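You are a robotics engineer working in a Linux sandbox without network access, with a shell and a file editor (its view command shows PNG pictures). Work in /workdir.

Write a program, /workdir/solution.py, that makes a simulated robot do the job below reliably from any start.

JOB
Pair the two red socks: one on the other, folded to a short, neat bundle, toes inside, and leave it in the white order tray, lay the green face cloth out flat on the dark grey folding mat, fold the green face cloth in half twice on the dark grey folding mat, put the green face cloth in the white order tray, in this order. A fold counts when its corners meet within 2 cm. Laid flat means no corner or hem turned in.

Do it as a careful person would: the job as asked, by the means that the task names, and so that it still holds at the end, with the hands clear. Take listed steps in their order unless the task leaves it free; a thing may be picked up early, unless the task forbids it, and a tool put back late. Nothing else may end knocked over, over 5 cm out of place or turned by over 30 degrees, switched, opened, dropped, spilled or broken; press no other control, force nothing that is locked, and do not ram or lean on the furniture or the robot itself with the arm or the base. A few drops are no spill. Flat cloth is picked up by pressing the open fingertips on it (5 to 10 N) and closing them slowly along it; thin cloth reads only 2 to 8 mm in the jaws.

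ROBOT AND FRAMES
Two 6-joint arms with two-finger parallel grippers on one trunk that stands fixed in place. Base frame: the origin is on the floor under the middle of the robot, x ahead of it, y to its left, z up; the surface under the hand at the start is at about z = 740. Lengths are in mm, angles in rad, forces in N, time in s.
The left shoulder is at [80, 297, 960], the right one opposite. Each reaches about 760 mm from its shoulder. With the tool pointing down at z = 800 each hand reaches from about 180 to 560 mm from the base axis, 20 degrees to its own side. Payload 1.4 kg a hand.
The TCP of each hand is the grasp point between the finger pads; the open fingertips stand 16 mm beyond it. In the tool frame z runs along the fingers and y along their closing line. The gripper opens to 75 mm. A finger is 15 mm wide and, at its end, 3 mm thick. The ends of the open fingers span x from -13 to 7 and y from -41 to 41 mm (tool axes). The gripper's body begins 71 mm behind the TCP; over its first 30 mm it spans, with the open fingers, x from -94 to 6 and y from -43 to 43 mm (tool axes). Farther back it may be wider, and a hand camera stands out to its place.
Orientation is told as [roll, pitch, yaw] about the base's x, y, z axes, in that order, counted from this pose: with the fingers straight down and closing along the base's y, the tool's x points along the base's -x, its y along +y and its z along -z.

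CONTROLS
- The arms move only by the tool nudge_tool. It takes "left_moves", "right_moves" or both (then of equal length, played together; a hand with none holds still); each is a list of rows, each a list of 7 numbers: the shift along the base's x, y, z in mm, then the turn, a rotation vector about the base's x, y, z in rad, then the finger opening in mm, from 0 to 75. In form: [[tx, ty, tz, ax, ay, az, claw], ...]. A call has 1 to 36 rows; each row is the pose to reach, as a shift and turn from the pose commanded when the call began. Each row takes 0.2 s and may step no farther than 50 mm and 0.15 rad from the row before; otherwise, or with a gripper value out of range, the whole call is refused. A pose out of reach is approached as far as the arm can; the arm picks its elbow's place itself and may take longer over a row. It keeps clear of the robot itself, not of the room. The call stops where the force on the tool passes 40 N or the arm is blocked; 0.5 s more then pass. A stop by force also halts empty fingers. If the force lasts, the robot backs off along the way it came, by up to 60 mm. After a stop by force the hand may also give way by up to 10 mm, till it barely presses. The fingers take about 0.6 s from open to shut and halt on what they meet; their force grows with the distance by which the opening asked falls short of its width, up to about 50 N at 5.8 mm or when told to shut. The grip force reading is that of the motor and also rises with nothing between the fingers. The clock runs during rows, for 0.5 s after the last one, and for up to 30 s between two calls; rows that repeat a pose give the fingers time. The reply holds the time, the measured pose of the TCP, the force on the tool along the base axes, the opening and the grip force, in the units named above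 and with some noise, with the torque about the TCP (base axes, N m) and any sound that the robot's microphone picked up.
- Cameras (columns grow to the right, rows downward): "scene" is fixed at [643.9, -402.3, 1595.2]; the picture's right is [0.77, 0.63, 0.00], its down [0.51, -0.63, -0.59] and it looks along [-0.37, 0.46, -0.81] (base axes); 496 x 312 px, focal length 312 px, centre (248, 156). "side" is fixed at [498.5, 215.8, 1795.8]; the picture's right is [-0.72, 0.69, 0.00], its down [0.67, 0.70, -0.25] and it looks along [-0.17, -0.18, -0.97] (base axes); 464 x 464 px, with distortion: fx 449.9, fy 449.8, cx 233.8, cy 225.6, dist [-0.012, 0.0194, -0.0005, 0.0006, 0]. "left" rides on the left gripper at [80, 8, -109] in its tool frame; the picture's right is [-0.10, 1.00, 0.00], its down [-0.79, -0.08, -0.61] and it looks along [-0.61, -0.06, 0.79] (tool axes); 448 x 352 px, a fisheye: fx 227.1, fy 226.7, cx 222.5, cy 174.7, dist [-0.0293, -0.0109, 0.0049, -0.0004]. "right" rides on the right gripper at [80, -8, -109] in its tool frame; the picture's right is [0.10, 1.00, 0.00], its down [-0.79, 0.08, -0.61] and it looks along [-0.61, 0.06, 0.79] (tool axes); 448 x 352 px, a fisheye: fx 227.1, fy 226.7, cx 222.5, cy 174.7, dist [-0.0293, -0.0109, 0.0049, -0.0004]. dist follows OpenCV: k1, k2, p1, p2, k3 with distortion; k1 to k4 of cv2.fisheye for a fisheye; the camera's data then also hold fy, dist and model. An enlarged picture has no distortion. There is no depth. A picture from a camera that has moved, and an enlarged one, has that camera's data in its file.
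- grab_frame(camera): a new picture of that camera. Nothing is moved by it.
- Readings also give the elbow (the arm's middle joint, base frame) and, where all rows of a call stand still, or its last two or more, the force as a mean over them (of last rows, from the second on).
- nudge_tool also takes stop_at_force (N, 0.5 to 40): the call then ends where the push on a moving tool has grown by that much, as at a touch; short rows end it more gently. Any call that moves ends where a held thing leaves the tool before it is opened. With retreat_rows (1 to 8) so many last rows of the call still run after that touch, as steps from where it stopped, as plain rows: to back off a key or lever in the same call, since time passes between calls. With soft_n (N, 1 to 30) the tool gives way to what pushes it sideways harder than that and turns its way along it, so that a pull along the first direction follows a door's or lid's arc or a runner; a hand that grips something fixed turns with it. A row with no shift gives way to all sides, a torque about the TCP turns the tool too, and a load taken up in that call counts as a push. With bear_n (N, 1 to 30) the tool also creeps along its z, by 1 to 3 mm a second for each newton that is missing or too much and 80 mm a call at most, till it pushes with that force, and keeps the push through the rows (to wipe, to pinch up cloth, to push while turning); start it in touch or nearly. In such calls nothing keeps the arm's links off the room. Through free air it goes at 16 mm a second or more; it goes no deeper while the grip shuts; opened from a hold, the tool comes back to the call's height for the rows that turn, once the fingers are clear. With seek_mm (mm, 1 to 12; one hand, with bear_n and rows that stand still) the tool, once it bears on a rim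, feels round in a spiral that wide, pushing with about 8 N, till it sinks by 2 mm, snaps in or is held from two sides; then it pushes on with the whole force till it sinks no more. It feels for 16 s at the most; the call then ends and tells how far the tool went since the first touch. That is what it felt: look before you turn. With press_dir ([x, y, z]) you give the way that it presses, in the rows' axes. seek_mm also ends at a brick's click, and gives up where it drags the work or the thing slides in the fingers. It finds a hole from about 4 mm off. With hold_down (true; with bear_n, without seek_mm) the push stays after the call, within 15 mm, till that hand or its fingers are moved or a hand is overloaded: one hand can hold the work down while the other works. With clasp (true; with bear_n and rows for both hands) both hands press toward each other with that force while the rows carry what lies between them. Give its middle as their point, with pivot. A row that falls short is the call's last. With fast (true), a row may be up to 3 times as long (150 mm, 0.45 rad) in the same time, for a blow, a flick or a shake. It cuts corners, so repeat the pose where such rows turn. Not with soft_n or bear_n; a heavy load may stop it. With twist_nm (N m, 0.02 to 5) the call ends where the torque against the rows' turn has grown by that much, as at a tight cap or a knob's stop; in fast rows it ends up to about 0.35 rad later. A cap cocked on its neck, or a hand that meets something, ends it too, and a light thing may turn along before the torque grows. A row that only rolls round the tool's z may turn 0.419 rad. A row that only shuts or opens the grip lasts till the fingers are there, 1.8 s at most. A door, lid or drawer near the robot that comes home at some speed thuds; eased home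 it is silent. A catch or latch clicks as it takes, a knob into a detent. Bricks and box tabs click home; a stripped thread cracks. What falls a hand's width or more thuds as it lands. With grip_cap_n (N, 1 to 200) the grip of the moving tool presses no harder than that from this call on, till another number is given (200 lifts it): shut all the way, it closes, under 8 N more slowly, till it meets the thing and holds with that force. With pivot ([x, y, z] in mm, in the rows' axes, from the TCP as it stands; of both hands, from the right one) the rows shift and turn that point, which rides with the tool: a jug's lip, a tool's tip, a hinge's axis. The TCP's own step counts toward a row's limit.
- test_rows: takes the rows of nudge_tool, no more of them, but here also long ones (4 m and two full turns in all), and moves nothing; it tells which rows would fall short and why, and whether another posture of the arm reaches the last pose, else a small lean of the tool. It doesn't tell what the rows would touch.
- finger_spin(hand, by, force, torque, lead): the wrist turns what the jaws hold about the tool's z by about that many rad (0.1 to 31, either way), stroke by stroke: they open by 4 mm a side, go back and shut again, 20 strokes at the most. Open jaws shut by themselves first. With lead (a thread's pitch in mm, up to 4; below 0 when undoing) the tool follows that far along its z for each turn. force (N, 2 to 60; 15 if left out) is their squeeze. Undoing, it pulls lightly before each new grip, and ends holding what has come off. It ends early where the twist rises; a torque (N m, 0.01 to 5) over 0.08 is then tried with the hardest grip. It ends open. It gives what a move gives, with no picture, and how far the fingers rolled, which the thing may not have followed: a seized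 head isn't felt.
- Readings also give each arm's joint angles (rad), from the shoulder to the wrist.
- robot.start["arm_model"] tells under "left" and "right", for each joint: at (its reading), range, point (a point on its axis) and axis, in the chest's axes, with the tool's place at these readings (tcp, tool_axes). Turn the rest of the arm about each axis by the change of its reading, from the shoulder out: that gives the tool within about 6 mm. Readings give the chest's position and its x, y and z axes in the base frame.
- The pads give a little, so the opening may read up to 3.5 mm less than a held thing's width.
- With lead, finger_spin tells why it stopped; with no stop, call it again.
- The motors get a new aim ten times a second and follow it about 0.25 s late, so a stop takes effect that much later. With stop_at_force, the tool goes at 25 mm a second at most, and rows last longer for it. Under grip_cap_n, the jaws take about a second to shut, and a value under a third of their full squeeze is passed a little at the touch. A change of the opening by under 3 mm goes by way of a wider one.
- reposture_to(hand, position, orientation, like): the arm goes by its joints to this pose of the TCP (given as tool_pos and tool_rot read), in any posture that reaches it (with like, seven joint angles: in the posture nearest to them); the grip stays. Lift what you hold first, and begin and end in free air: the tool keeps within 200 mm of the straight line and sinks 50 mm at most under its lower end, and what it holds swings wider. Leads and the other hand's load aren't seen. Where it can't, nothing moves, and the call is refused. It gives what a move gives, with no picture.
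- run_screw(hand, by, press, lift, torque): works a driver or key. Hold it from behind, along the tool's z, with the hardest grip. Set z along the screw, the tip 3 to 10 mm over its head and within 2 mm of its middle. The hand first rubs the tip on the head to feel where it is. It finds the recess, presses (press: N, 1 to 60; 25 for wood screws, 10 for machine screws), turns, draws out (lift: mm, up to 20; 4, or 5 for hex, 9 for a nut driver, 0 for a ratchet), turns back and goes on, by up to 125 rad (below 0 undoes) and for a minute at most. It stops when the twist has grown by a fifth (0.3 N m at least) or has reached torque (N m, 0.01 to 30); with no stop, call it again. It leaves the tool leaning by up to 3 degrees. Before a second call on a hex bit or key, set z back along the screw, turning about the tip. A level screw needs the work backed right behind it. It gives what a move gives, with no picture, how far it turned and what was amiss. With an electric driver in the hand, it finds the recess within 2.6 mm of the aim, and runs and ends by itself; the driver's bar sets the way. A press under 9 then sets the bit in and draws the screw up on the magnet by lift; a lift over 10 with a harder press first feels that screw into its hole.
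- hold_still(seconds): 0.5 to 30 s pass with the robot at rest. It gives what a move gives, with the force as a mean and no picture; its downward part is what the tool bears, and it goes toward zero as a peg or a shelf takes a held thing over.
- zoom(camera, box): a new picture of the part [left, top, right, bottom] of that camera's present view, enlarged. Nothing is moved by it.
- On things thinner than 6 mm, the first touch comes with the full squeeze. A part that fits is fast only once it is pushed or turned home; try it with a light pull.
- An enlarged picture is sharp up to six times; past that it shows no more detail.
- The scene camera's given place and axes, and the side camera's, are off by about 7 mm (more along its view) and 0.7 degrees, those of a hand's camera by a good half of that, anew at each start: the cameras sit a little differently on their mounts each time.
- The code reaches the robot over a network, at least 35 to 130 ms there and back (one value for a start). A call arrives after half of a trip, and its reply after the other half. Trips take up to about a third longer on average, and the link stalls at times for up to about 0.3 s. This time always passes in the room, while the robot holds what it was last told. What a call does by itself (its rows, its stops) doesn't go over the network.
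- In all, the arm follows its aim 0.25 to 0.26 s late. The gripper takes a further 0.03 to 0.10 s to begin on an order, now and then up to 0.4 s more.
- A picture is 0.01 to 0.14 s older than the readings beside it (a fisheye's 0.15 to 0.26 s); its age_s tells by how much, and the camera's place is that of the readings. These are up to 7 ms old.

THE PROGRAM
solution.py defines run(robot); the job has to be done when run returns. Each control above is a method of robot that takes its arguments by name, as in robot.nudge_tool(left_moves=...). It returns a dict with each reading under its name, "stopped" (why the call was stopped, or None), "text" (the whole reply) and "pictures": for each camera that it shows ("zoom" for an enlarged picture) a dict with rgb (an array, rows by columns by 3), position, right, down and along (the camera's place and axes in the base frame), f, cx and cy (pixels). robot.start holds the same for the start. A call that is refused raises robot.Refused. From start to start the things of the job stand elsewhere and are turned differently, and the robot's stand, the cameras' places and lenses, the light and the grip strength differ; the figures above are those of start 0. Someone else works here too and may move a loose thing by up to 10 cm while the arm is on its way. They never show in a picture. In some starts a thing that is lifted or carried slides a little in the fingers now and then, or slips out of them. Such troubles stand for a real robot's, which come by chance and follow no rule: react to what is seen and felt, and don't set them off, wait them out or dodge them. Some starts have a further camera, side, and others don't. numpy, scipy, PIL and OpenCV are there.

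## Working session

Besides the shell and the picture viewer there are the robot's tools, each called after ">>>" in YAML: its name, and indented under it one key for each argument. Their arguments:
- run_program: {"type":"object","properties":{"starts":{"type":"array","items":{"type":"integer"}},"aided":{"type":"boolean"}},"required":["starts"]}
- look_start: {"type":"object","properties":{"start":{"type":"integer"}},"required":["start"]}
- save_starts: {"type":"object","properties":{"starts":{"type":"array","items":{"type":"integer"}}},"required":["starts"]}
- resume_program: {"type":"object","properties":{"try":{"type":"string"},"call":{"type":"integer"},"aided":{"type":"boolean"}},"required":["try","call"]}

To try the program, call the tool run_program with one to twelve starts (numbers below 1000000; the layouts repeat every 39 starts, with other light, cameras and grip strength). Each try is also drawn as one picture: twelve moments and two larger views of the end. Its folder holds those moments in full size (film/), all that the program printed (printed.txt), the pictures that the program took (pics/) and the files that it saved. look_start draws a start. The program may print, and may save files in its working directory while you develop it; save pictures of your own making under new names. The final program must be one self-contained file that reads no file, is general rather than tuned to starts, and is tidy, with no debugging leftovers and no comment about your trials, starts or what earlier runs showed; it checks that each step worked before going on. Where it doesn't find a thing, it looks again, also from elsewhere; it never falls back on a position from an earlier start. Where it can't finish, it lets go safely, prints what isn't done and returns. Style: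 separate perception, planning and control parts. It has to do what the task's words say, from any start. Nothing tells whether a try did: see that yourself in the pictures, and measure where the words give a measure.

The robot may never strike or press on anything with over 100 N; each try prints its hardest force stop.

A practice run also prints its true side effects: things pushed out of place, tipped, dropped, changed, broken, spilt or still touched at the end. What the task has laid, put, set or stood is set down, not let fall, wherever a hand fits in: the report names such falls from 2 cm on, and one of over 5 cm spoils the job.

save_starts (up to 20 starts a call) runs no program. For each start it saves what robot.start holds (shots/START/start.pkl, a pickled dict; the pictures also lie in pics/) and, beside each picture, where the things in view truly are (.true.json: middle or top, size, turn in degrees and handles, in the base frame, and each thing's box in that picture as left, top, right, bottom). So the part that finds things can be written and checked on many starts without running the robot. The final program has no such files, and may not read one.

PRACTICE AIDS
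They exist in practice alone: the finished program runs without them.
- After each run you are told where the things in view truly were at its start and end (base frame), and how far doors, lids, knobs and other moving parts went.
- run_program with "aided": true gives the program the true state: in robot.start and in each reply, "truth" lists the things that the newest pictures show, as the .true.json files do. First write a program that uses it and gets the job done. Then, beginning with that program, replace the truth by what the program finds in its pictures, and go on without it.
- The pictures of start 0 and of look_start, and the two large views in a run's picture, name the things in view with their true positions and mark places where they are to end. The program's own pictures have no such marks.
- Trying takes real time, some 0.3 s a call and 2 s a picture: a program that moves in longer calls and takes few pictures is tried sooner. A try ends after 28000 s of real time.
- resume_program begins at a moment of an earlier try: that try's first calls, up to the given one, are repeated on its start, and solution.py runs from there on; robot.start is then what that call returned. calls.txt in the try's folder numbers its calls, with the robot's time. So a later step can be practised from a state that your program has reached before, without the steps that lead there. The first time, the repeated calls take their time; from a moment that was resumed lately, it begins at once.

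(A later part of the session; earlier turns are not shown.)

```bash
cd /workdir && ls && cat solution.py && cat dev/exp2.py && wc -l src/*.py dev/*.py
```

```text
dev
pics
runs
shots
solution.py
src
start0
import sys; sys.path.insert(0,'/workdir/dev')
from exp2 import *
def run(robot):
    spy,b=begin(robot,True); b.park(); true_tray(b); m=b.calibration.mat; b.cam='scene'; rng=np.random.default_rng(0)
    for k in range(3):
        if (m.margin(np.concatenate([S.points for S in socks(b)] or [np.zeros((1,2))]))>0).any(): clear_socks(b)
    place=cloth_place(m,b.space.tray); spy.log(place)
    for rep in range(2):
        S,q=lay_flat(b,place,rng)
        if S is None: break
        v=(spy.number+2*rep)%4; w=(spy.number//4+spy.number+rep)%4
        Q=named(q); X,Y=np.eye(2)
        gap,ix,iy,sl,cl=[(32,11,19,14,Y),(40,11,14,14,Y),(40,12,23,0,Y),(36,13,15,0,X)][v]
        P=lambda sx,h:Q[sx,int(SIDE[h])]-[sx*ix,SIDE[h]*iy]
        for t in range(2):
            if fold(b,S,{h:P(1,h) for h in HANDS},{h:P(-1,h) for h in HANDS},cl,gap,{h:-SIDE[h]*sl*Y for h in HANDS},752,1.5,1 if v<3 else .3): break
            S=see(b); Q=named(four_corners(S.outline))
        show(b,see(b,cam='side',z=746),f'f1v{v}',[Q[-1,1],Q[-1,-1]]); S=see(b,z=746); show(b,S,'f1scene',[Q[-1,1],Q[-1,-1]])
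        for t in range(2):
            Q=named(four_corners(S.outline))
            if len(Q)<4: break
            gap,ix,iy,sl=[(44,14,12,0),(36,20,12,0),(50,16,12,12),(50,0,15,0)][w]
            if w==3:
                h='left' if m.y>30 else 'right'; s=int(SIDE[h]); P=lambda s:(Q[1,s]+Q[-1,s])/2-[0,s*iy]
                done=fold(b,S,{h:P(s)},{h:P(-s)},Y,gap,None,757,1.5)
            else:
                P=lambda sx,s:Q[sx,s]-[sx*ix,s*iy]; opts=[]
                for far in HANDS:
                    sx={h:1 if h==far else -1 for h in HANDS}
                    opts.append((b.space.carry({h:at_height(P(sx[h],1),742) for h in HANDS},{h:at_height(P(sx[h],-1),742) for h in HANDS},{h:closing_along(X,1) for h in HANDS})[2],sx))
                sx=min(opts,key=lambda o:o[0])[1]
                done=fold(b,S,{h:P(sx[h],1) for h in HANDS},{h:P(sx[h],-1) for h in HANDS},X,gap,{h:-sx[h]*sl*X for h in HANDS},757,1.5)
            if done: break
            S=see(b,z=746)
        show(b,see(b,cam='side',z=748),f'f2w{w}',list(Q.values())); show(b,see(b,z=748),'f2scene',list(Q.values()))
    spy.save()
from exp import *
def see(b,colour=green_mask,z=745,cam=None):
    cam=cam or b.cam; g=Grid(BENCH.low,BENCH.xy[-1,-1],3.)
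    pts=g.xy[parts(colour(g.warp(b.picture(cam),750)),200)[0]]; lo,hi=pts.min(0)-25,pts.max(0)+25
    v=b.close_up(cam,box_points(lo,hi,15)); g=Grid(lo,hi,1.); top=g.warp(v,z)
    return Sight(g,top,parts(colour(top),200)[0],z)
def show(b,S,name,marks=(),text='',lines=()):
    b.robot.k=b.robot.__dict__.get('k',0)+1; g=S.grid; im=np.ascontiguousarray(S.top[...,::-1]).copy(); n=f's{b.robot.k:02d}_{name}'
    pickle.dump(S,open(n+'.pkl','wb'))
    I=lambda p:tuple(int(v) for v in g.cells(p).round())
    for p in marks: cv2.circle(im,I(p),3,(0,0,255),-1)
    cv2.putText(im,text,(3,im.shape[0]-5),0,.5,(255,255,255),1); cv2.imwrite(n+'.png',im)
def refine(b,S,G,colour=green_mask):
    out={}
    for h,g in G.items():
        v=b.picture(h); d,e=drift(v,S,colour,g.p); b.robot.log('drift',h,d,round(e,3))
        out[h]=g._replace(p=g.p+np.r_[d,0]) if e<.06 else g
    return out
def sep(b): return length(b.arms['left'].tip.p-b.arms['right'].tip.p)/2
def let_down(b,hands):
    b.move({h:[Way(at_height(b.arms[h].tip.p,752)),Way(gap=36),Way(at_height(b.arms[h].tip.p,800))] for h in hands},rest=1); b.park(hands)
def take(b,S,G,gap,slides=None,least=1.5):
    if b.hover(G,gap): b.park(); return None
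    G=refine(b,S,G); b.pinch(G,slides=slides)
    b.shift({h:UP*22 for h in G},speed=100,rest=1)
    b.robot.log('took',[b.arms[h].opening for h in G])
    if min(b.arms[h].opening for h in G)<least: let_down(b,list(G)); return None
    return G
def flatness(S,place,mat):
    q=four_corners(S.outline); sides=length(q-np.roll(q,1,0)); tips=cKDTree(S.outline).query(q)[0]; sh=S.shade()
    yaw=wrap(heading(q[1]-q[0]),np.pi/2); dark=(sh<-.08).sum()
    ok=sides.min()>268 and np.ptp(sides)<10 and tips.max()<8 and dark<150 and abs(yaw)<.15 and mat.margin(q).min()>0 and abs(S.centre[0]-place.x)<30
    return ok,q,f'{sides.min():.0f}-{sides.max():.0f} t{tips.max():.0f} d{dark} y{np.degrees(yaw):.0f} m{mat.margin(q).min():.0f}'
def lay_flat(b,place,rng):
    m=b.calibration.mat
    for it in range(7):
        S=see(b); ok,q,text=flatness(S,place,m)
        if ok: show(b,S,'flat',text=text); return S,q
        C=find_corners(S.outline); plan=plan_lift(b.space,S.outline,C,place,rng) if length(S.centre-place.centre)<170 else None
        if not plan:
            f,e=plan_drag(b.space,C,place,rng); (h,)=f; show(b,S,'drag',[f[h].p],text)
            if not take(b,S,f,40): continue
            way=unit(e[h].p-f[h].p); R=tip_pose(e[h]).R
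            b.move({h:[Way(f[h].p+way*30+UP*50),Way(e[h].p-way*30+UP*40,R),Way(e[h].p+UP*10,R),Way(gap=40),Way(e[h].p+way*12+UP*55)]},speed=[200,200,120,200,200]); b.park([h]); continue
        f,e=plan; show(b,S,'lift',[f[h].p for h in HANDS],text)
        if not take(b,S,f,34): continue
        half=min(sep(b),120)-6; x0=e['left'].p[0]; R={h:tool_axes(e[h].yaw*.7,.6) for h in HANDS}
        P=lambda h,x,z:np.array([x,place.y+SIDE[h]*half,z])
        b.move({h:[Way(f[h].p+UP*60),Way(P(h,x0+250,1060),R[h])] for h in HANDS})
        while half<200 and all(b.holds(h) for h in HANDS):
            half+=12; b.move({h:[Way(P(h,x0+250,1060),R[h])] for h in HANDS},speed=80,rest=1)
            if half-sep(b)>9: half=sep(b)+3; break
        b.move({h:[Way(P(h,x0+390,1040),R[h])] for h in HANDS},speed=150,rest=3)
        b.move({h:[Way(P(h,x0+70,772),tip_pose(e[h]).R),Way(P(h,x0,752),tip_pose(e[h]).R)] for h in HANDS},speed=[170,100],rest=1)
        b.move({h:[Way(gap=36),Way(P(h,x0-6,795)+[0,SIDE[h]*8,0])] for h in HANDS}); b.park()
    return None,None
def named(q,yaw=0):
    c=q.mean(0); return {(int(np.sign(p[0]-c[0])),int(np.sign(p[1]-c[1]))):p for p in q}
def fold(b,S,picks,places,closing,gap,slides,z,least,w=1.,over=3):
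    f,e,cost=b.space.carry({h:at_height(p,742) for h,p in picks.items()},{h:at_height(p,742) for h,p in places.items()},{h:closing_along(closing,w) for h in picks})
    b.robot.log('fold',round(cost,2),{h:np.degrees([f[h].yaw,f[h].lean,e[h].yaw,e[h].lean]) for h in f})
    if not np.isfinite(cost) or not take(b,S,f,gap,slides,least): return False
    A={}
    for h in f:
        sl=np.r_[slides[h],0] if slides else 0; way=unit(e[h].p-f[h].p)
        f[h]=f[h]._replace(p=f[h].p+sl); e[h]=e[h]._replace(p=at_height(e[h].p+sl+way*over,z))
        A[h]=arch(f[h],e[h]._replace(p=e[h].p+UP*10),length(e[h].p-f[h].p)/2-8)
    b.move({h:[Way(*p) for p in A[h]] for h in f},speed=150,rest=1)
    b.close_in({h:e[h].p for h in f}); b.robot.log('at',{h:b.arms[h].tip.p-e[h].p for h in f},[b.arms[h].opening for h in f])
    b.move({h:[Way(b.arms[h].aim.p+UP*2-(np.r_[slides[h],0] if slides else 0),gap=gap),Way(b.arms[h].aim.p+way*10+UP*45-(np.r_[slides[h],0] if slides else 0))] for h in f},speed=[80,150])
    b.park(list(f)); return True
   253 src/p0_head.py
   185 src/p1_calib.py
    51 src/p2_socks.py
   102 src/p3_cloth.py
   166 src/p4_plan.py
   207 src/p5_control.py
    38 src/p6_job.py
    73 dev/bot.py
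    86 dev/calib.py
    25 dev/col.py
    37 dev/exp.py
    71 dev/exp2.py
    45 dev/handerr.py
    55 dev/hook.py
    85 dev/lib.py
    11 dev/mont.py
   221 dev/old_p0.py
    10 dev/pinches.py
    15 dev/reach.py
    15 dev/rows.py
     5 dev/show.py
    20 dev/stiff.py
    14 dev/summ.py
    15 dev/tips.py
    14 dev/tipstat.py
    15 dev/viz.py
  1002 dev/work.py
  2836 total
```

```bash
cd /workdir && cat src/p0_head.py
```

```text
"""Pairs two socks, lays out and folds a face cloth, and puts both in the order tray.

Lengths are in mm and angles in rad, in the robot's base frame.
"""
from collections import namedtuple
from itertools import combinations, permutations, product

import cv2
import numpy as np
from scipy import ndimage, sparse
from scipy.optimize import least_squares
from scipy.sparse.csgraph import dijkstra
from scipy.spatial import cKDTree
from scipy.spatial.transform import Rotation

HANDS = ("left", "right")
SIDE = {"left": 1.0, "right": -1.0}
MAT_Z = 742.0                       # height of the work surface
TRAY_HEIGHT = 40.0
CLOTH_SIDE = 278.0
TIP = np.array([3.0, 0.0, 16.0])    # middle between the fingertips, in the tool frame
UP = np.array([0.0, 0.0, 1.0])


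class Unfinished(Exception):
    """A step of the job could not be done."""


# ======================================================================================
# Geometry
# ======================================================================================

Pose = namedtuple("Pose", "p R")


def turn(vector):
    vector = np.asarray(vector, float)
    if vector.ndim == 1:
        return cv2.Rodrigues(vector)[0]
    return Rotation.from_rotvec(vector.reshape(-1, 3)).as_matrix().reshape(vector.shape + (3,))


def turn_vector(matrix):
    return Rotation.from_matrix(matrix).as_rotvec()


def length(v):
    return np.linalg.norm(v, axis=-1)


def dot(a, b):
    return (a * b).sum(-1)


def unit(v):
    return v / (np.linalg.norm(v, axis=-1, keepdims=True) + 1e-9)


def heading(v):
    return np.arctan2(v[..., 1], v[..., 0])


def direction(angle):
    return np.stack([np.cos(angle), np.sin(angle)], -1)


def left_of(v):
    return np.stack([-v[..., 1], v[..., 0]], -1)


def wrap(angle, period=2 * np.pi):
    return (angle + period / 2) % period - period / 2


def at_height(xy, z):
    xy = np.asarray(xy, float)[..., :2]
    return np.concatenate([xy, np.full(xy.shape[:-1] + (1,), float(z))], -1)


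def tool_at(tip):
    """The TCP's pose for a pose of the fingertips."""
    return Pose(tip.p - tip.R @ TIP, tip.R)


def tool_axes(yaw, lean=0.0):
    """Tool turned by yaw about the vertical, its fingers leaning that way; the closing line is level."""
    return turn(np.multiply.outer(yaw, UP)) @ turn(np.multiply.outer(lean, [0, -1, 0])) @ np.diag([-1.0, 1.0, -1.0])


class Rect(namedtuple("Rect", "x y yaw long wide")):
    """A rectangle on the table."""

    @property
    def centre(self):
        return np.array([self.x, self.y])

    @property
    def axes(self):
        return np.array([direction(self.yaw), direction(self.yaw + np.pi / 2)])

    @property
    def corners(self):
        signs = np.array([[-1, -1], [1, -1], [1, 1], [-1, 1]])
        return self.centre + (signs * [self.long / 2, self.wide / 2]) @ self.axes

    def margin(self, points):
        """How far inside the rectangle the points lie."""
        local = (np.asarray(points)[..., :2] - self.centre) @ self.axes.T
        return (np.array([self.long, self.wide]) / 2 - np.abs(local)).min(-1)

    @staticmethod
    def around(points):
        (x, y), (a, b), degrees = cv2.minAreaRect(np.asarray(points, np.float32))
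        yaw = np.radians(degrees) + (np.pi / 2 if b > a else 0)
        return Rect(x, y, wrap(yaw, np.pi), max(a, b), min(a, b))


class View:
    """A picture with the camera that took it."""

    def __init__(self, picture):
        self.rgb = picture["rgb"]
        self.position = np.array(picture["position"], float)
        u, _, v = np.linalg.svd([picture["right"], picture["down"], picture["along"]])
        self.axes = u @ v
        self.focal = np.array([picture["f"], picture.get("fy", picture["f"])])
        self.middle = np.array([picture["cx"], picture["cy"]]) - 0.5
        self.dist = picture.get("dist")
        self.fisheye = picture.get("model") == "fisheye"

    def placed(self, position, axes):
        view = View.__new__(View)
        view.__dict__.update(self.__dict__, position=position, axes=axes)
        return view

    def _distort(self, xy):
        if self.dist is None:
            return xy
        r2 = (xy ** 2).sum(-1, keepdims=True)
        if self.fisheye:
            return xy * (1 + r2 * np.polyval(self.dist[::-1], r2))
        k1, k2, p1, p2, k3 = self.dist
        cross = 2 * xy[..., :1] * xy[..., 1:]
        return xy * (1 + r2 * (k1 + r2 * (k2 + r2 * k3))) + cross * [p1, p2] + (r2 + 2 * xy ** 2) * [p2, p1]

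    def pixels(self, points):
        q = (np.asarray(points, float) - self.position) @ self.axes.T
        if self.fisheye:
            xy = unit(q[..., :2]) * np.arctan2(length(q[..., :2]), q[..., 2])[..., None]
        else:
            xy = q[..., :2] / np.maximum(q[..., 2:], 1e-3)
        return self._distort(xy) * self.focal + self.middle

    def rays(self, pixels):
        seen = (np.asarray(pixels, float) - self.middle) / self.focal
        xy = seen
        for _ in range(0 if self.dist is None else 6):
            xy = xy + seen - self._distort(xy)
        if self.fisheye:
            angle = length(xy)[..., None]
            return np.concatenate([unit(xy) * np.sin(angle), np.cos(angle)], -1) @ self.axes
        return unit(np.concatenate([xy, np.ones_like(xy[..., :1])], -1)) @ self.axes

    def on_plane(self, pixels, z):
        rays = self.rays(pixels)
        return (self.position + rays * (z - self.position[2]) / rays[..., 2:])[..., :2]

    def sample(self, image, points):
        """Values of an image of this view at points in space; NaN outside the picture."""
        uv = self.pixels(points)
        return ndimage.map_coordinates(np.asarray(image, np.float32), [uv[..., 1], uv[..., 0]],
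                                       order=1, cval=np.nan)


class Grid:
    """A square-celled map of a part of the table; columns run along x and rows along y."""

    def __init__(self, low, high, cell):
        self.low, self.cell = np.asarray(low, float), cell
        self.xy = np.stack(np.meshgrid(np.arange(low[0], high[0], cell), np.arange(low[1], high[1], cell)), -1)

    def warp(self, view, z):
        uv = view.pixels(at_height(self.xy, z)).astype(np.float32)
        return cv2.remap(view.rgb, uv[..., 0], uv[..., 1], cv2.INTER_LINEAR)

    def place(self, cells):
        return self.low + np.asarray(cells, float) * self.cell

    def cells(self, xy):
        return (np.asarray(xy, float)[..., :2] - self.low) / self.cell

    def outline(self, mask):
        """The outer contour of a mask's largest part, anticlockwise."""
        contours, _ = cv2.findContours(mask.astype(np.uint8), cv2.RETR_EXTERNAL, cv2.CHAIN_APPROX_NONE)
        contour = max(contours, key=cv2.contourArea)
        return self.place(contour[::1 if cv2.contourArea(contour, True) > 0 else -1, 0])


class Kinematics:
    """An arm: a swing, three pitch joints, a sideways wrist joint and a roll. Poses may be stacked."""

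    # Balls that cover the fingers, the gripper and its camera (tool frame), then the wrist and the forearm.
    GRIPPER = np.array([[-6, 0, -20], [-22, 30, -92], [-22, -30, -92], [-74, 32, -92], [-74, -32, -92],
                        [-44, 0, -140], [35, 0, -125], [92, 0, -122]])
    RADII = np.array([24, 28, 28, 30, 30, 32, 14, 16, 36, 38, 40, 40, 40, 40])

    def __init__(self, model, chest):
        used = [i for i, axis in enumerate(model["axis"]) if length(np.array(axis)) > 0.5]
        points = np.array(model["point"])[used] + chest
        R = Rotation.from_matrix(np.array(model["tool_axes"]).T).as_matrix()
        knuckle = points[5] + R[:, 2] * ((points[4] - points[5]) @ R[:, 2])
        self.base = at_height(points[0], points[1, 2])
        self.shoulder = length(points[1] - self.base)
        self.links = length(np.diff([*points[1:4], knuckle], axis=0))
        self.knuckle = R.T @ (knuckle - model["tcp"] - chest)
        rest = self._bends(np.array([*points[1:4], knuckle]), unit(points[1] - self.base))
        self.limits = (np.array(model["range"]) - np.array(model["at"])[:, None])[used[1:4]] + rest[:, None]
        self.limits[1, 0] = 0.2         # the elbow is never asked to stretch right out
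        self.most_roll = model["range"][used[5]][1]

    @staticmethod
    def _bends(joints, out):
        links = np.diff(joints, axis=-2)
        return wrap(np.diff(np.arctan2(-links[..., 2], dot(links, out[..., None, :])), axis=-1, prepend=0))

    def solve(self, tool):
        """The places of shoulder, elbow, wrist and knuckle, the least angle to a pitch limit, and the roll."""
        knuckle, fingers = tool.p + tool.R @ self.knuckle, tool.R[..., 2]
        out = unit((knuckle - self.base) * [1, 1, 0])
        across = np.cross(UP, out)
        link = unit(fingers - dot(fingers, across)[..., None] * across)
        shoulder, wrist = self.base + self.shoulder * out, knuckle - self.links[2] * link
        span, way = length(wrist - shoulder)[..., None], unit(wrist - shoulder)
        along = (span ** 2 + self.links[0] ** 2 - self.links[1] ** 2) / (2 * span)
        elbow = shoulder + along * way + np.sqrt(np.maximum(self.links[0] ** 2 - along ** 2, 0)) * np.cross(way, across)
        joints = np.stack([shoulder, elbow, wrist, knuckle], -2)
        bends = self._bends(joints, out)
        slack = np.minimum(bends - self.limits[:, 0], self.limits[:, 1] - bends).min(-1)
        back = np.cross(across, link)
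        return joints, slack, np.arctan2(-dot(back, tool.R[..., 1]), dot(back, tool.R[..., 0]))

    def jacobian(self, tool):
        joints = self.solve(tool)[0]
        across = unit(np.cross(UP, joints[0] - self.base))
        axes = np.array([UP, across, across, across, unit(np.cross(across, tool.R[:, 2])), tool.R[:, 2]])
        return np.vstack([np.cross(axes, tool.p - np.array([self.base, *joints, joints[3]])).T, axes.T])

    def balls(self, tool):
        joints = self.solve(tool)[0]
        shoulder, elbow, wrist, knuckle = np.moveaxis(joints, -2, 0)
        motor = knuckle + 85 * unit(np.cross(tool.R[..., 2], np.cross(UP, shoulder - self.base)))
        arm = np.stack([motor] + [wrist + share * (elbow - wrist) for share in np.linspace(0, 1, 5)], -2)
        return np.concatenate([tool.p[..., None, :] + self.GRIPPER @ np.swapaxes(tool.R, -1, -2), arm], -2)
```

```bash
cd /workdir && cat src/p4_plan.py src/p5_control.py
```

```text
# ======================================================================================
# Planning: where the hands can go
# ======================================================================================

YAWS = np.radians(np.arange(-180, 180, 5.0))
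LEANS = np.arange(-0.21, 0.71, 0.07)

Grip = namedtuple("Grip", "p yaw lean")


def tip_pose(grip):
    return Pose(np.asarray(grip.p, float), tool_axes(grip.yaw, grip.lean))


def closing_along(way, weight):
    """A cost for each yaw that favours a closing line along the way."""
    return weight * wrap(YAWS + np.pi / 2 - heading(way), np.pi) ** 2


class Space:
    """Finds poses that the arms reach, clear of the robot, of each other, of the bench and of the tray."""

    def __init__(self, chains):
        self.chains = chains
        self.tray = None

    def _off_robot(self, balls):
        """Distance from the beam that carries the arms and from the shoulders on it."""
        x, y, z = np.moveaxis(balls[..., :10, :], -1, 0)
        beam = length(np.maximum(np.stack([x - 168, np.abs(y) - 470, z - 935], -1), 0))
        shoulder = length(np.stack([x - 60, np.abs(y) - 300, z - 960], -1)) - 80
        return (np.minimum(beam, shoulder) - Kinematics.RADII[:10]).min(-1)

    def _off_bench(self, balls):
        balls, radii = balls[..., 1:9, :], Kinematics.RADII[1:9]
        floor = MAT_Z if self.tray is None else MAT_Z + TRAY_HEIGHT * (self.tray.margin(balls) > -radii - 10)
        return (balls[..., 2] - radii - floor).min(-1)

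    def eased(self, hand, tool):
        """The pose itself or, where the arm cannot take it, one close by."""
        chain = self.chains[hand]
        inward = unit((chain.base - tool.p) * [1, 1, 0])
        roll = chain.solve(tool)[2]
        tool = Pose(tool.p, tool.R @ turn(UP * (np.clip(roll, 0.1 - chain.most_roll, chain.most_roll - 0.1) - roll)))
        tilts = turn(np.multiply.outer(np.arange(0, 1.3, 0.02), np.cross(UP, inward))) @ tool.R
        points = tool.p + (tool.R - tilts) @ TIP
        for pull in range(0, 200, 5):
            _, slack, roll = chain.solve(Pose(points + pull * inward, tilts))
            fits = (slack > 0.03) & (np.abs(roll) < chain.most_roll - 0.02)
            if fits.any():
                tool = Pose(points[fits.argmax()] + pull * inward, tilts[fits.argmax()])
                break
        for _ in range(20):
            lack = -self._off_robot(chain.balls(tool))
            if lack < 1:
                break
            tool = Pose(tool.p + [lack, 0, 0], tool.R)
        return tool

    def costs(self, hand, point):
        """The cost of touching the point, for each yaw and lean; infinite where it cannot be done."""
        chain, R = self.chains[hand], tool_axes(YAWS[:, None] + 0 * LEANS, LEANS + 0 * YAWS[:, None])
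        tool = tool_at(Pose(np.asarray(point, float), R))
        slack = np.minimum(*(chain.solve(Pose(tool.p + lift * UP, R))[1] for lift in (-12, 25)))
        slack = np.minimum(slack, chain.most_roll - 0.15 - np.abs(chain.solve(tool)[2]))
        balls = chain.balls(tool)
        room = np.minimum(self._off_robot(balls), self._off_bench(balls) - 14)
        if self.tray is not None:
            fingers = point + np.multiply.outer([-24, 24], R[..., 1])
            room = np.minimum(room, np.abs(self.tray.margin(fingers)).min(0) - 10)
            room = np.minimum(room, np.abs(self.tray.margin(point)) - 22)
        cost = (LEANS - 0.1) ** 2 + 0.3 * np.exp(-np.maximum(slack, 0) / 0.12) + 0.3 * np.exp(-np.maximum(room, 0) / 12)
        return np.where((slack > 0.07) & (room > 0), cost, np.inf)

    def hold(self, points, wishes):
        """The best Grips at the points, given a cost for each yaw of each hand, and their cost."""
        options = {}
        for hand, point in points.items():
            cost = self.costs(hand, point) + wishes[hand][:, None]
            best = np.argsort(cost, axis=None)[:120 if len(points) > 1 else 1]
            yaws, leans = np.unravel_index(best, cost.shape)
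            options[hand] = (cost[yaws, leans], Grip(point, YAWS[yaws], LEANS[leans]))
        total = next(iter(options.values()))[0]
        if len(points) > 1:
            left, right = (self.chains[hand].balls(tool_at(tip_pose(options[hand][1]))) for hand in points)
            apart = np.array([(length(one[:, None, None] - right) - Kinematics.RADII[:, None, None]
                               - Kinematics.RADII).min((0, 2)) for one in left])
            total = np.add.outer(*(cost for cost, _ in options.values()))
            total = np.where(apart > 0, total + 0.6 * np.exp(-np.maximum(apart, 0) / 15), np.inf)
        chosen = np.unravel_index(total.argmin(), total.shape)
        return {hand: Grip(grip.p, grip.yaw[k], grip.lean[k])
                for (hand, (_, grip)), k in zip(options.items(), chosen)}, total.min()

    def carry(self, picks, places, wishes, twist=0.0, stiffness=3.0):
        """Grips for taking something at the picks and setting it, turned by twist, at the places."""
        wrung = stiffness * (YAWS - YAWS[:, None] - twist) ** 2
        ahead = {hand: (self.costs(hand, places[hand]).min(1) + wrung).min(1) for hand in picks}
        first, cost = self.hold(picks, {hand: wishes[hand] + ahead[hand] for hand in picks})
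        last, more = self.hold(places, {hand: stiffness * (YAWS - first[hand].yaw - twist) ** 2 for hand in picks})
        return first, last, cost + more


# ======================================================================================
# Planning: the face cloth
# ======================================================================================

ANY_YAW = np.zeros(len(YAWS))


def cloth_place(mat, tray):
    """The square on the mat, within reach and clear of the tray, where the cloth is to lie."""
    def badness(square):
        rim = np.concatenate([np.linspace(a, b, 12) for a, b in zip(square.corners, np.roll(square.corners, 1, 0))])
        return (3 * max(0, 14 - mat.margin(rim).min()) + 2 * max(0, 32 + tray.margin(rim).max())
                + 0.3 * abs(square.x - 420) + 0.2 * abs(square.y - mat.y))

    return min((Rect(*(mat.centre + shift), mat.yaw, CLOTH_SIDE, CLOTH_SIDE)
                for shift in product(range(-60, 61, 4), range(-100, 21, 4))), key=badness)


def plan_drag(space, corners, place, chance):
    """One hand takes the heap by its side nearest to the mat and draws it across the mat."""
    plans = []
    for corner, hand in product(corners, HANDS):
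        way = unit(place.centre - np.mean([c.p for c in corners], axis=0))
        pick = at_height(corner.p + 18 * corner.inward, MAT_Z)
        first, last, cost = space.carry({hand: pick}, {hand: at_height(place.centre + 95 * way, MAT_Z)},
                                        {hand: ANY_YAW}, stiffness=0.1)
        plans.append((cost - 0.3 * corner.score - corner.p @ way / 100 + chance.normal(0, 0.1), first, last))
    cost, first, last = min(plans, key=lambda plan: plan[0])
    return (first, last) if np.isfinite(cost) else None


def plan_lift(space, outline, corners, place, chance):
    """Two grips, best at neighbouring corners, by which the cloth is hung up and laid on its place."""
    pairs = []
    for a, b in combinations(corners, 2):
        span, aside = length(a.p - b.p) / CLOTH_SIDE, (outline - a.p) @ left_of(unit(b.p - a.p))
        if 0.5 < span < 1.08:
            bulge = min(aside.max(), -aside.min())
            pairs.append((bulge / 60 - a.score - b.score - 0.7 * span + chance.normal(0, 0.07), a, b))
    places = {hand: at_height(place.centre + [13 - CLOTH_SIDE / 2, 126 * SIDE[hand]], MAT_Z) for hand in HANDS}
    best, best_cost = None, np.inf
    for pair_cost, *pair in sorted(pairs, key=lambda pair: pair[0])[:8]:
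        for left, right in permutations(pair):
            twist = wrap(np.pi / 2 - heading(left.p - right.p))
            cost = pair_cost + 0.2 * twist ** 2
            if cost < best_cost and abs(twist) < 1.9:
                picks = {hand: at_height(c.p + 22 * c.inward, MAT_Z) for hand, c in zip(HANDS, (left, right))}
                first, last, strain = space.carry(picks, places, dict.fromkeys(HANDS, ANY_YAW), twist, 0.4)
                if cost + 0.3 * strain < best_cost:
                    best, best_cost = (first, last), cost + 0.3 * strain
    return best


def arch(first, last, top, count=8):
    """Poses along a pointed arch from one grip to another."""
    poses = []
    for angle in np.linspace(0, np.pi, count + 1)[1:]:
        share = (1 - np.cos(angle)) / 2
        rise = top * (np.sin(angle) + 1 - abs(np.cos(angle))) / 2
        p, yaw, lean = (a + share * (b - a) for a, b in zip(first, last))
        poses.append(tip_pose(Grip(p + rise * UP, yaw, lean)))
    return poses


# ======================================================================================
# Control
# ======================================================================================

STIFFNESS = np.array([70.0, 70.0, 70.0, 30.0, 30.0, 10.0]) * 1000      # of the joints, N mm / rad

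Way = namedtuple("Way", "p R gap", defaults=(None, None, None))


def between(a, b, share):
    return Pose(a.p + share * (b.p - a.p), turn(share * turn_vector(b.R @ a.R.T)) @ a.R)


def rows_needed(a, b, step, twist):
    return max(length(b.p - a.p) / step, length(turn_vector(b.R @ a.R.T)) / twist, 0.1)


class Arm:
    """One arm: its readings, its commanded pose, and both as true poses of the fingertips."""

    def __init__(self, hand, start):
        self.hand = hand
        self.chain = Kinematics(start["arm_model"][hand], np.array(start["chest position"]))
        self.calibration = None
        self.update(start)
        self.command, self.gap, self.sunk = self.read, 75.0, np.zeros(6)

    def update(self, reply):
        rotation = Rotation.from_euler("xyz", reply[self.hand + "_tool_rot"]).as_matrix()
        self.read = Pose(np.array(reply[self.hand + "_tool_pos"]), rotation @ tool_axes(0))
        self.jacobian = self.chain.jacobian(self.read)
        self.opening = reply[self.hand + "_finger_gap"]

    def _true_tip(self, tool):
        if self.calibration:
            tool = self.calibration.true_tool(self.hand, tool, self.chain.jacobian(tool))
        return Pose(tool.p + tool.R @ TIP, tool.R)

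    @property
    def tip(self):
        """Where the fingertips are."""
        return self._true_tip(self.read)

    @property
    def aim(self):
        """Where the fingertips are told to be."""
        return self._true_tip(self.command)

    def command_for(self, tip):
        command = tool = tool_at(tip)
        for _ in range(2 if self.calibration else 0):
            shift, twist = self.calibration.tool_error(self.hand, self.chain.jacobian(command))
            command = Pose(tool.p - shift, twist.T @ tool.R)
        return command

    def give(self, force):
        """The shift and turn by which the command must lead the tool to push straight down so hard."""
        push = -force * UP
        return self.jacobian @ (self.jacobian.T @ np.r_[push, np.cross(self.read.R @ TIP, push)] / STIFFNESS)


class Body:
    """Moves the hands and takes pictures, all in the calibrated frame."""

    def __init__(self, robot):
        self.robot = robot
        self.arms = {hand: Arm(hand, robot.start) for hand in HANDS}
        self.space = Space({hand: arm.chain for hand, arm in self.arms.items()})
        self.plain = {name: View(picture) for name, picture in robot.start["pictures"].items()}
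        self.fixed = [name for name in self.plain if name not in HANDS]
        self.calibration = None

    def use(self, calibration):
        self.calibration = calibration
        for arm in self.arms.values():
            arm.calibration = calibration

    def _play(self, rows):
        """Plays rows of (commanded pose, opening) for each hand; returns why it stopped, or None."""
        for first in range(0, len(next(iter(rows.values()))), 36):
            moves = {}
            for hand in rows:
                start = self.arms[hand].command
                moves[hand + "_moves"] = [np.r_[pose.p - start.p, turn_vector(pose.R @ start.R.T), gap].tolist()
                                          for pose, gap in rows[hand][first:first + 36]]
            reply = self.robot.nudge_tool(**moves)
            problem = reply["stopped"] or next((key for key in reply if "out of reach" in key), None)
            for hand, arm in self.arms.items():
                arm.update(reply)
                if hand in rows:
                    arm.command, arm.gap = rows[hand][first:first + 36][-1]
                    if problem:
                        arm.command, arm.sunk = arm.read, np.zeros(6)
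            if problem:
                return problem
        return None

    def move(self, ways, speed=220.0, rest=0):
        """Leads each hand through its list of Ways, in step with the other; what a Way omits is kept."""
        rows = {hand: [(self.arms[hand].command, self.arms[hand].gap)] for hand in ways}
        aims = {hand: self.arms[hand].aim for hand in ways}
        legs = list(zip(*ways.values()))
        for leg, leg_speed in zip(legs, np.broadcast_to(speed, len(legs))):
            spans = {}
            for hand, way in zip(ways, leg):
                aims[hand] = Pose(aims[hand].p if way.p is None else np.asarray(way.p, float),
                                  aims[hand].R if way.R is None else way.R)
                start, gap = rows[hand][-1]
                goal = self.space.eased(hand, self.arms[hand].command_for(aims[hand]))
                spans[hand] = (start, goal, gap, gap if way.gap is None else way.gap)
            count = int(np.ceil(max(max(rows_needed(a, b, 0.2 * leg_speed, 0.13), abs(to - gap) / leg_speed * 5)
                                    for a, b, gap, to in spans.values())))
            for share in np.arange(1, count + 1) / count:
                poses = {hand: self.space.eased(hand, between(a, b, share)) for hand, (a, b, _, _) in spans.items()}
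                pieces = int(np.ceil(max(rows_needed(rows[hand][-1][0], poses[hand], 49, 0.147) for hand in ways)))
                for hand, (_, _, gap, to) in spans.items():
                    last = rows[hand][-1][0]
                    rows[hand] += [(between(last, poses[hand], (k + 1) / pieces), gap + share * (to - gap))
                                   for k in range(pieces)]
        return self._play({hand: r[1:] + r[-1:] * rest for hand, r in rows.items()})

    def shift(self, shifts, gap=None, **options):
        return self.move({hand: [Way(self.arms[hand].aim.p + shift, None, gap)] for hand, shift in shifts.items()},
                         **options)

    def close_in(self, targets, speed=100.0):
        """Goes on by what the fingertips still lack of the targets, which makes up for the soft joints."""
        return self.shift({hand: target - self.arms[hand].tip.p for hand, target in targets.items()}, speed=speed)

    def press(self, force, hands, gap=None, rows=2, slides=None):
        """Sets the downward push of the soft arms and leads the fingers to the gap."""
        plan = {}
        for hand in hands:
            arm = self.arms[hand]
            give = arm.give(force) - arm.sunk
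            arm.sunk = arm.sunk + give
            plan[arm] = (give + np.r_[slides[hand] if slides else (0, 0), 0, 0, 0, 0], arm.gap if gap is None else gap)
            rows = max(rows, int(np.ceil(length(give[:3]) / 20)))
        self._play({arm.hand: [(Pose(arm.command.p + give[:3] * k / rows + UP * ((rows - k) % 2) * 1.5,
                                     turn(give[3:] * k / rows) @ arm.command.R), arm.gap + (to - arm.gap) * k / rows)
                               for k in range(1, rows + 1)] for arm, (give, to) in plan.items()})

    def wait(self, seconds):
        reply = self.robot.hold_still(seconds=seconds)
        for arm in self.arms.values():
            arm.update(reply)

    def _in_turn(self, ways, points, far_first):
        """Moves hands that work close to each other one after the other."""
        if len(ways) == 1 or points["left"][1] - points["right"][1] > 200:
            return self.move(ways, rest=2)
        problems = [self.move({hand: ways[hand]}, rest=2)
                    for hand in sorted(ways, key=lambda hand: points[hand][0], reverse=far_first)]
        return problems[0] or problems[1]

    def hover(self, grips, gap, height=75.0):
        """Brings the open hands over their grips."""
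        ways = {}
        for hand, grip in grips.items():
            p, tip = self.arms[hand].aim.p, tip_pose(grip)
            ways[hand] = [Way(at_height(p, max(p[2], 850))), Way(at_height(tip.p, 860), tip.R, gap),
                          Way(tip.p + height * UP, tip.R)]
        return self._in_turn(ways, {hand: grip.p for hand, grip in grips.items()}, True)

    def pinch(self, grips, force=6.0, slides=None):
        """Presses the open fingertips on the fabric and closes them along it."""
        self.move({hand: [Way(grip.p + 22 * UP, tip_pose(grip).R)] for hand, grip in grips.items()}, rest=1)
        self.close_in({hand: grip.p + UP for hand, grip in grips.items()})
        self.press(force, grips)
        self.press(force, grips, 0, 7, slides)
        self.press(0, grips)

    def holds(self, hand):
        return self.arms[hand].opening > 0.9

    def park(self, hands=HANDS):
        """Swings the empty hands up and aside, out of the cameras' way."""
        ways = {}
        for hand in hands:
            p = self.arms[hand].aim.p
            ways[hand] = [Way(at_height(p, max(p[2], 850))), Way([260, 500 * SIDE[hand], 940], tool_axes(0.0), 40)]
        return self._in_turn(ways, {hand: self.arms[hand].aim.p for hand in hands}, False)

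    def _true(self, camera, view):
        if not self.calibration:
            return view
        arm = self.arms.get(camera)
        return self.calibration.true_view(camera, view, *((arm.read, arm.jacobian) if arm else ()))

    def raw_picture(self, camera):
        return View(self.robot.grab_frame(camera=camera)["pictures"][camera])

    def picture(self, camera):
        return self._true(camera, self.raw_picture(camera))

    def raw_close_up(self, camera, points):
        """An enlarged picture of a fixed camera that holds the points."""
        pixels = self._true(camera, self.plain[camera]).pixels(points)
        size = np.array(self.plain[camera].rgb.shape[1::-1])
        low, high = np.clip(pixels.min(0), 0, size - 20), np.clip(pixels.max(0), 20, size)
        box = np.r_[low, np.maximum(high, low + 20)].round().astype(int).tolist()
        return View(self.robot.zoom(camera=camera, box=box)["pictures"]["zoom"])

    def close_up(self, camera, points):
        return self._true(camera, self.raw_close_up(camera, points))
```

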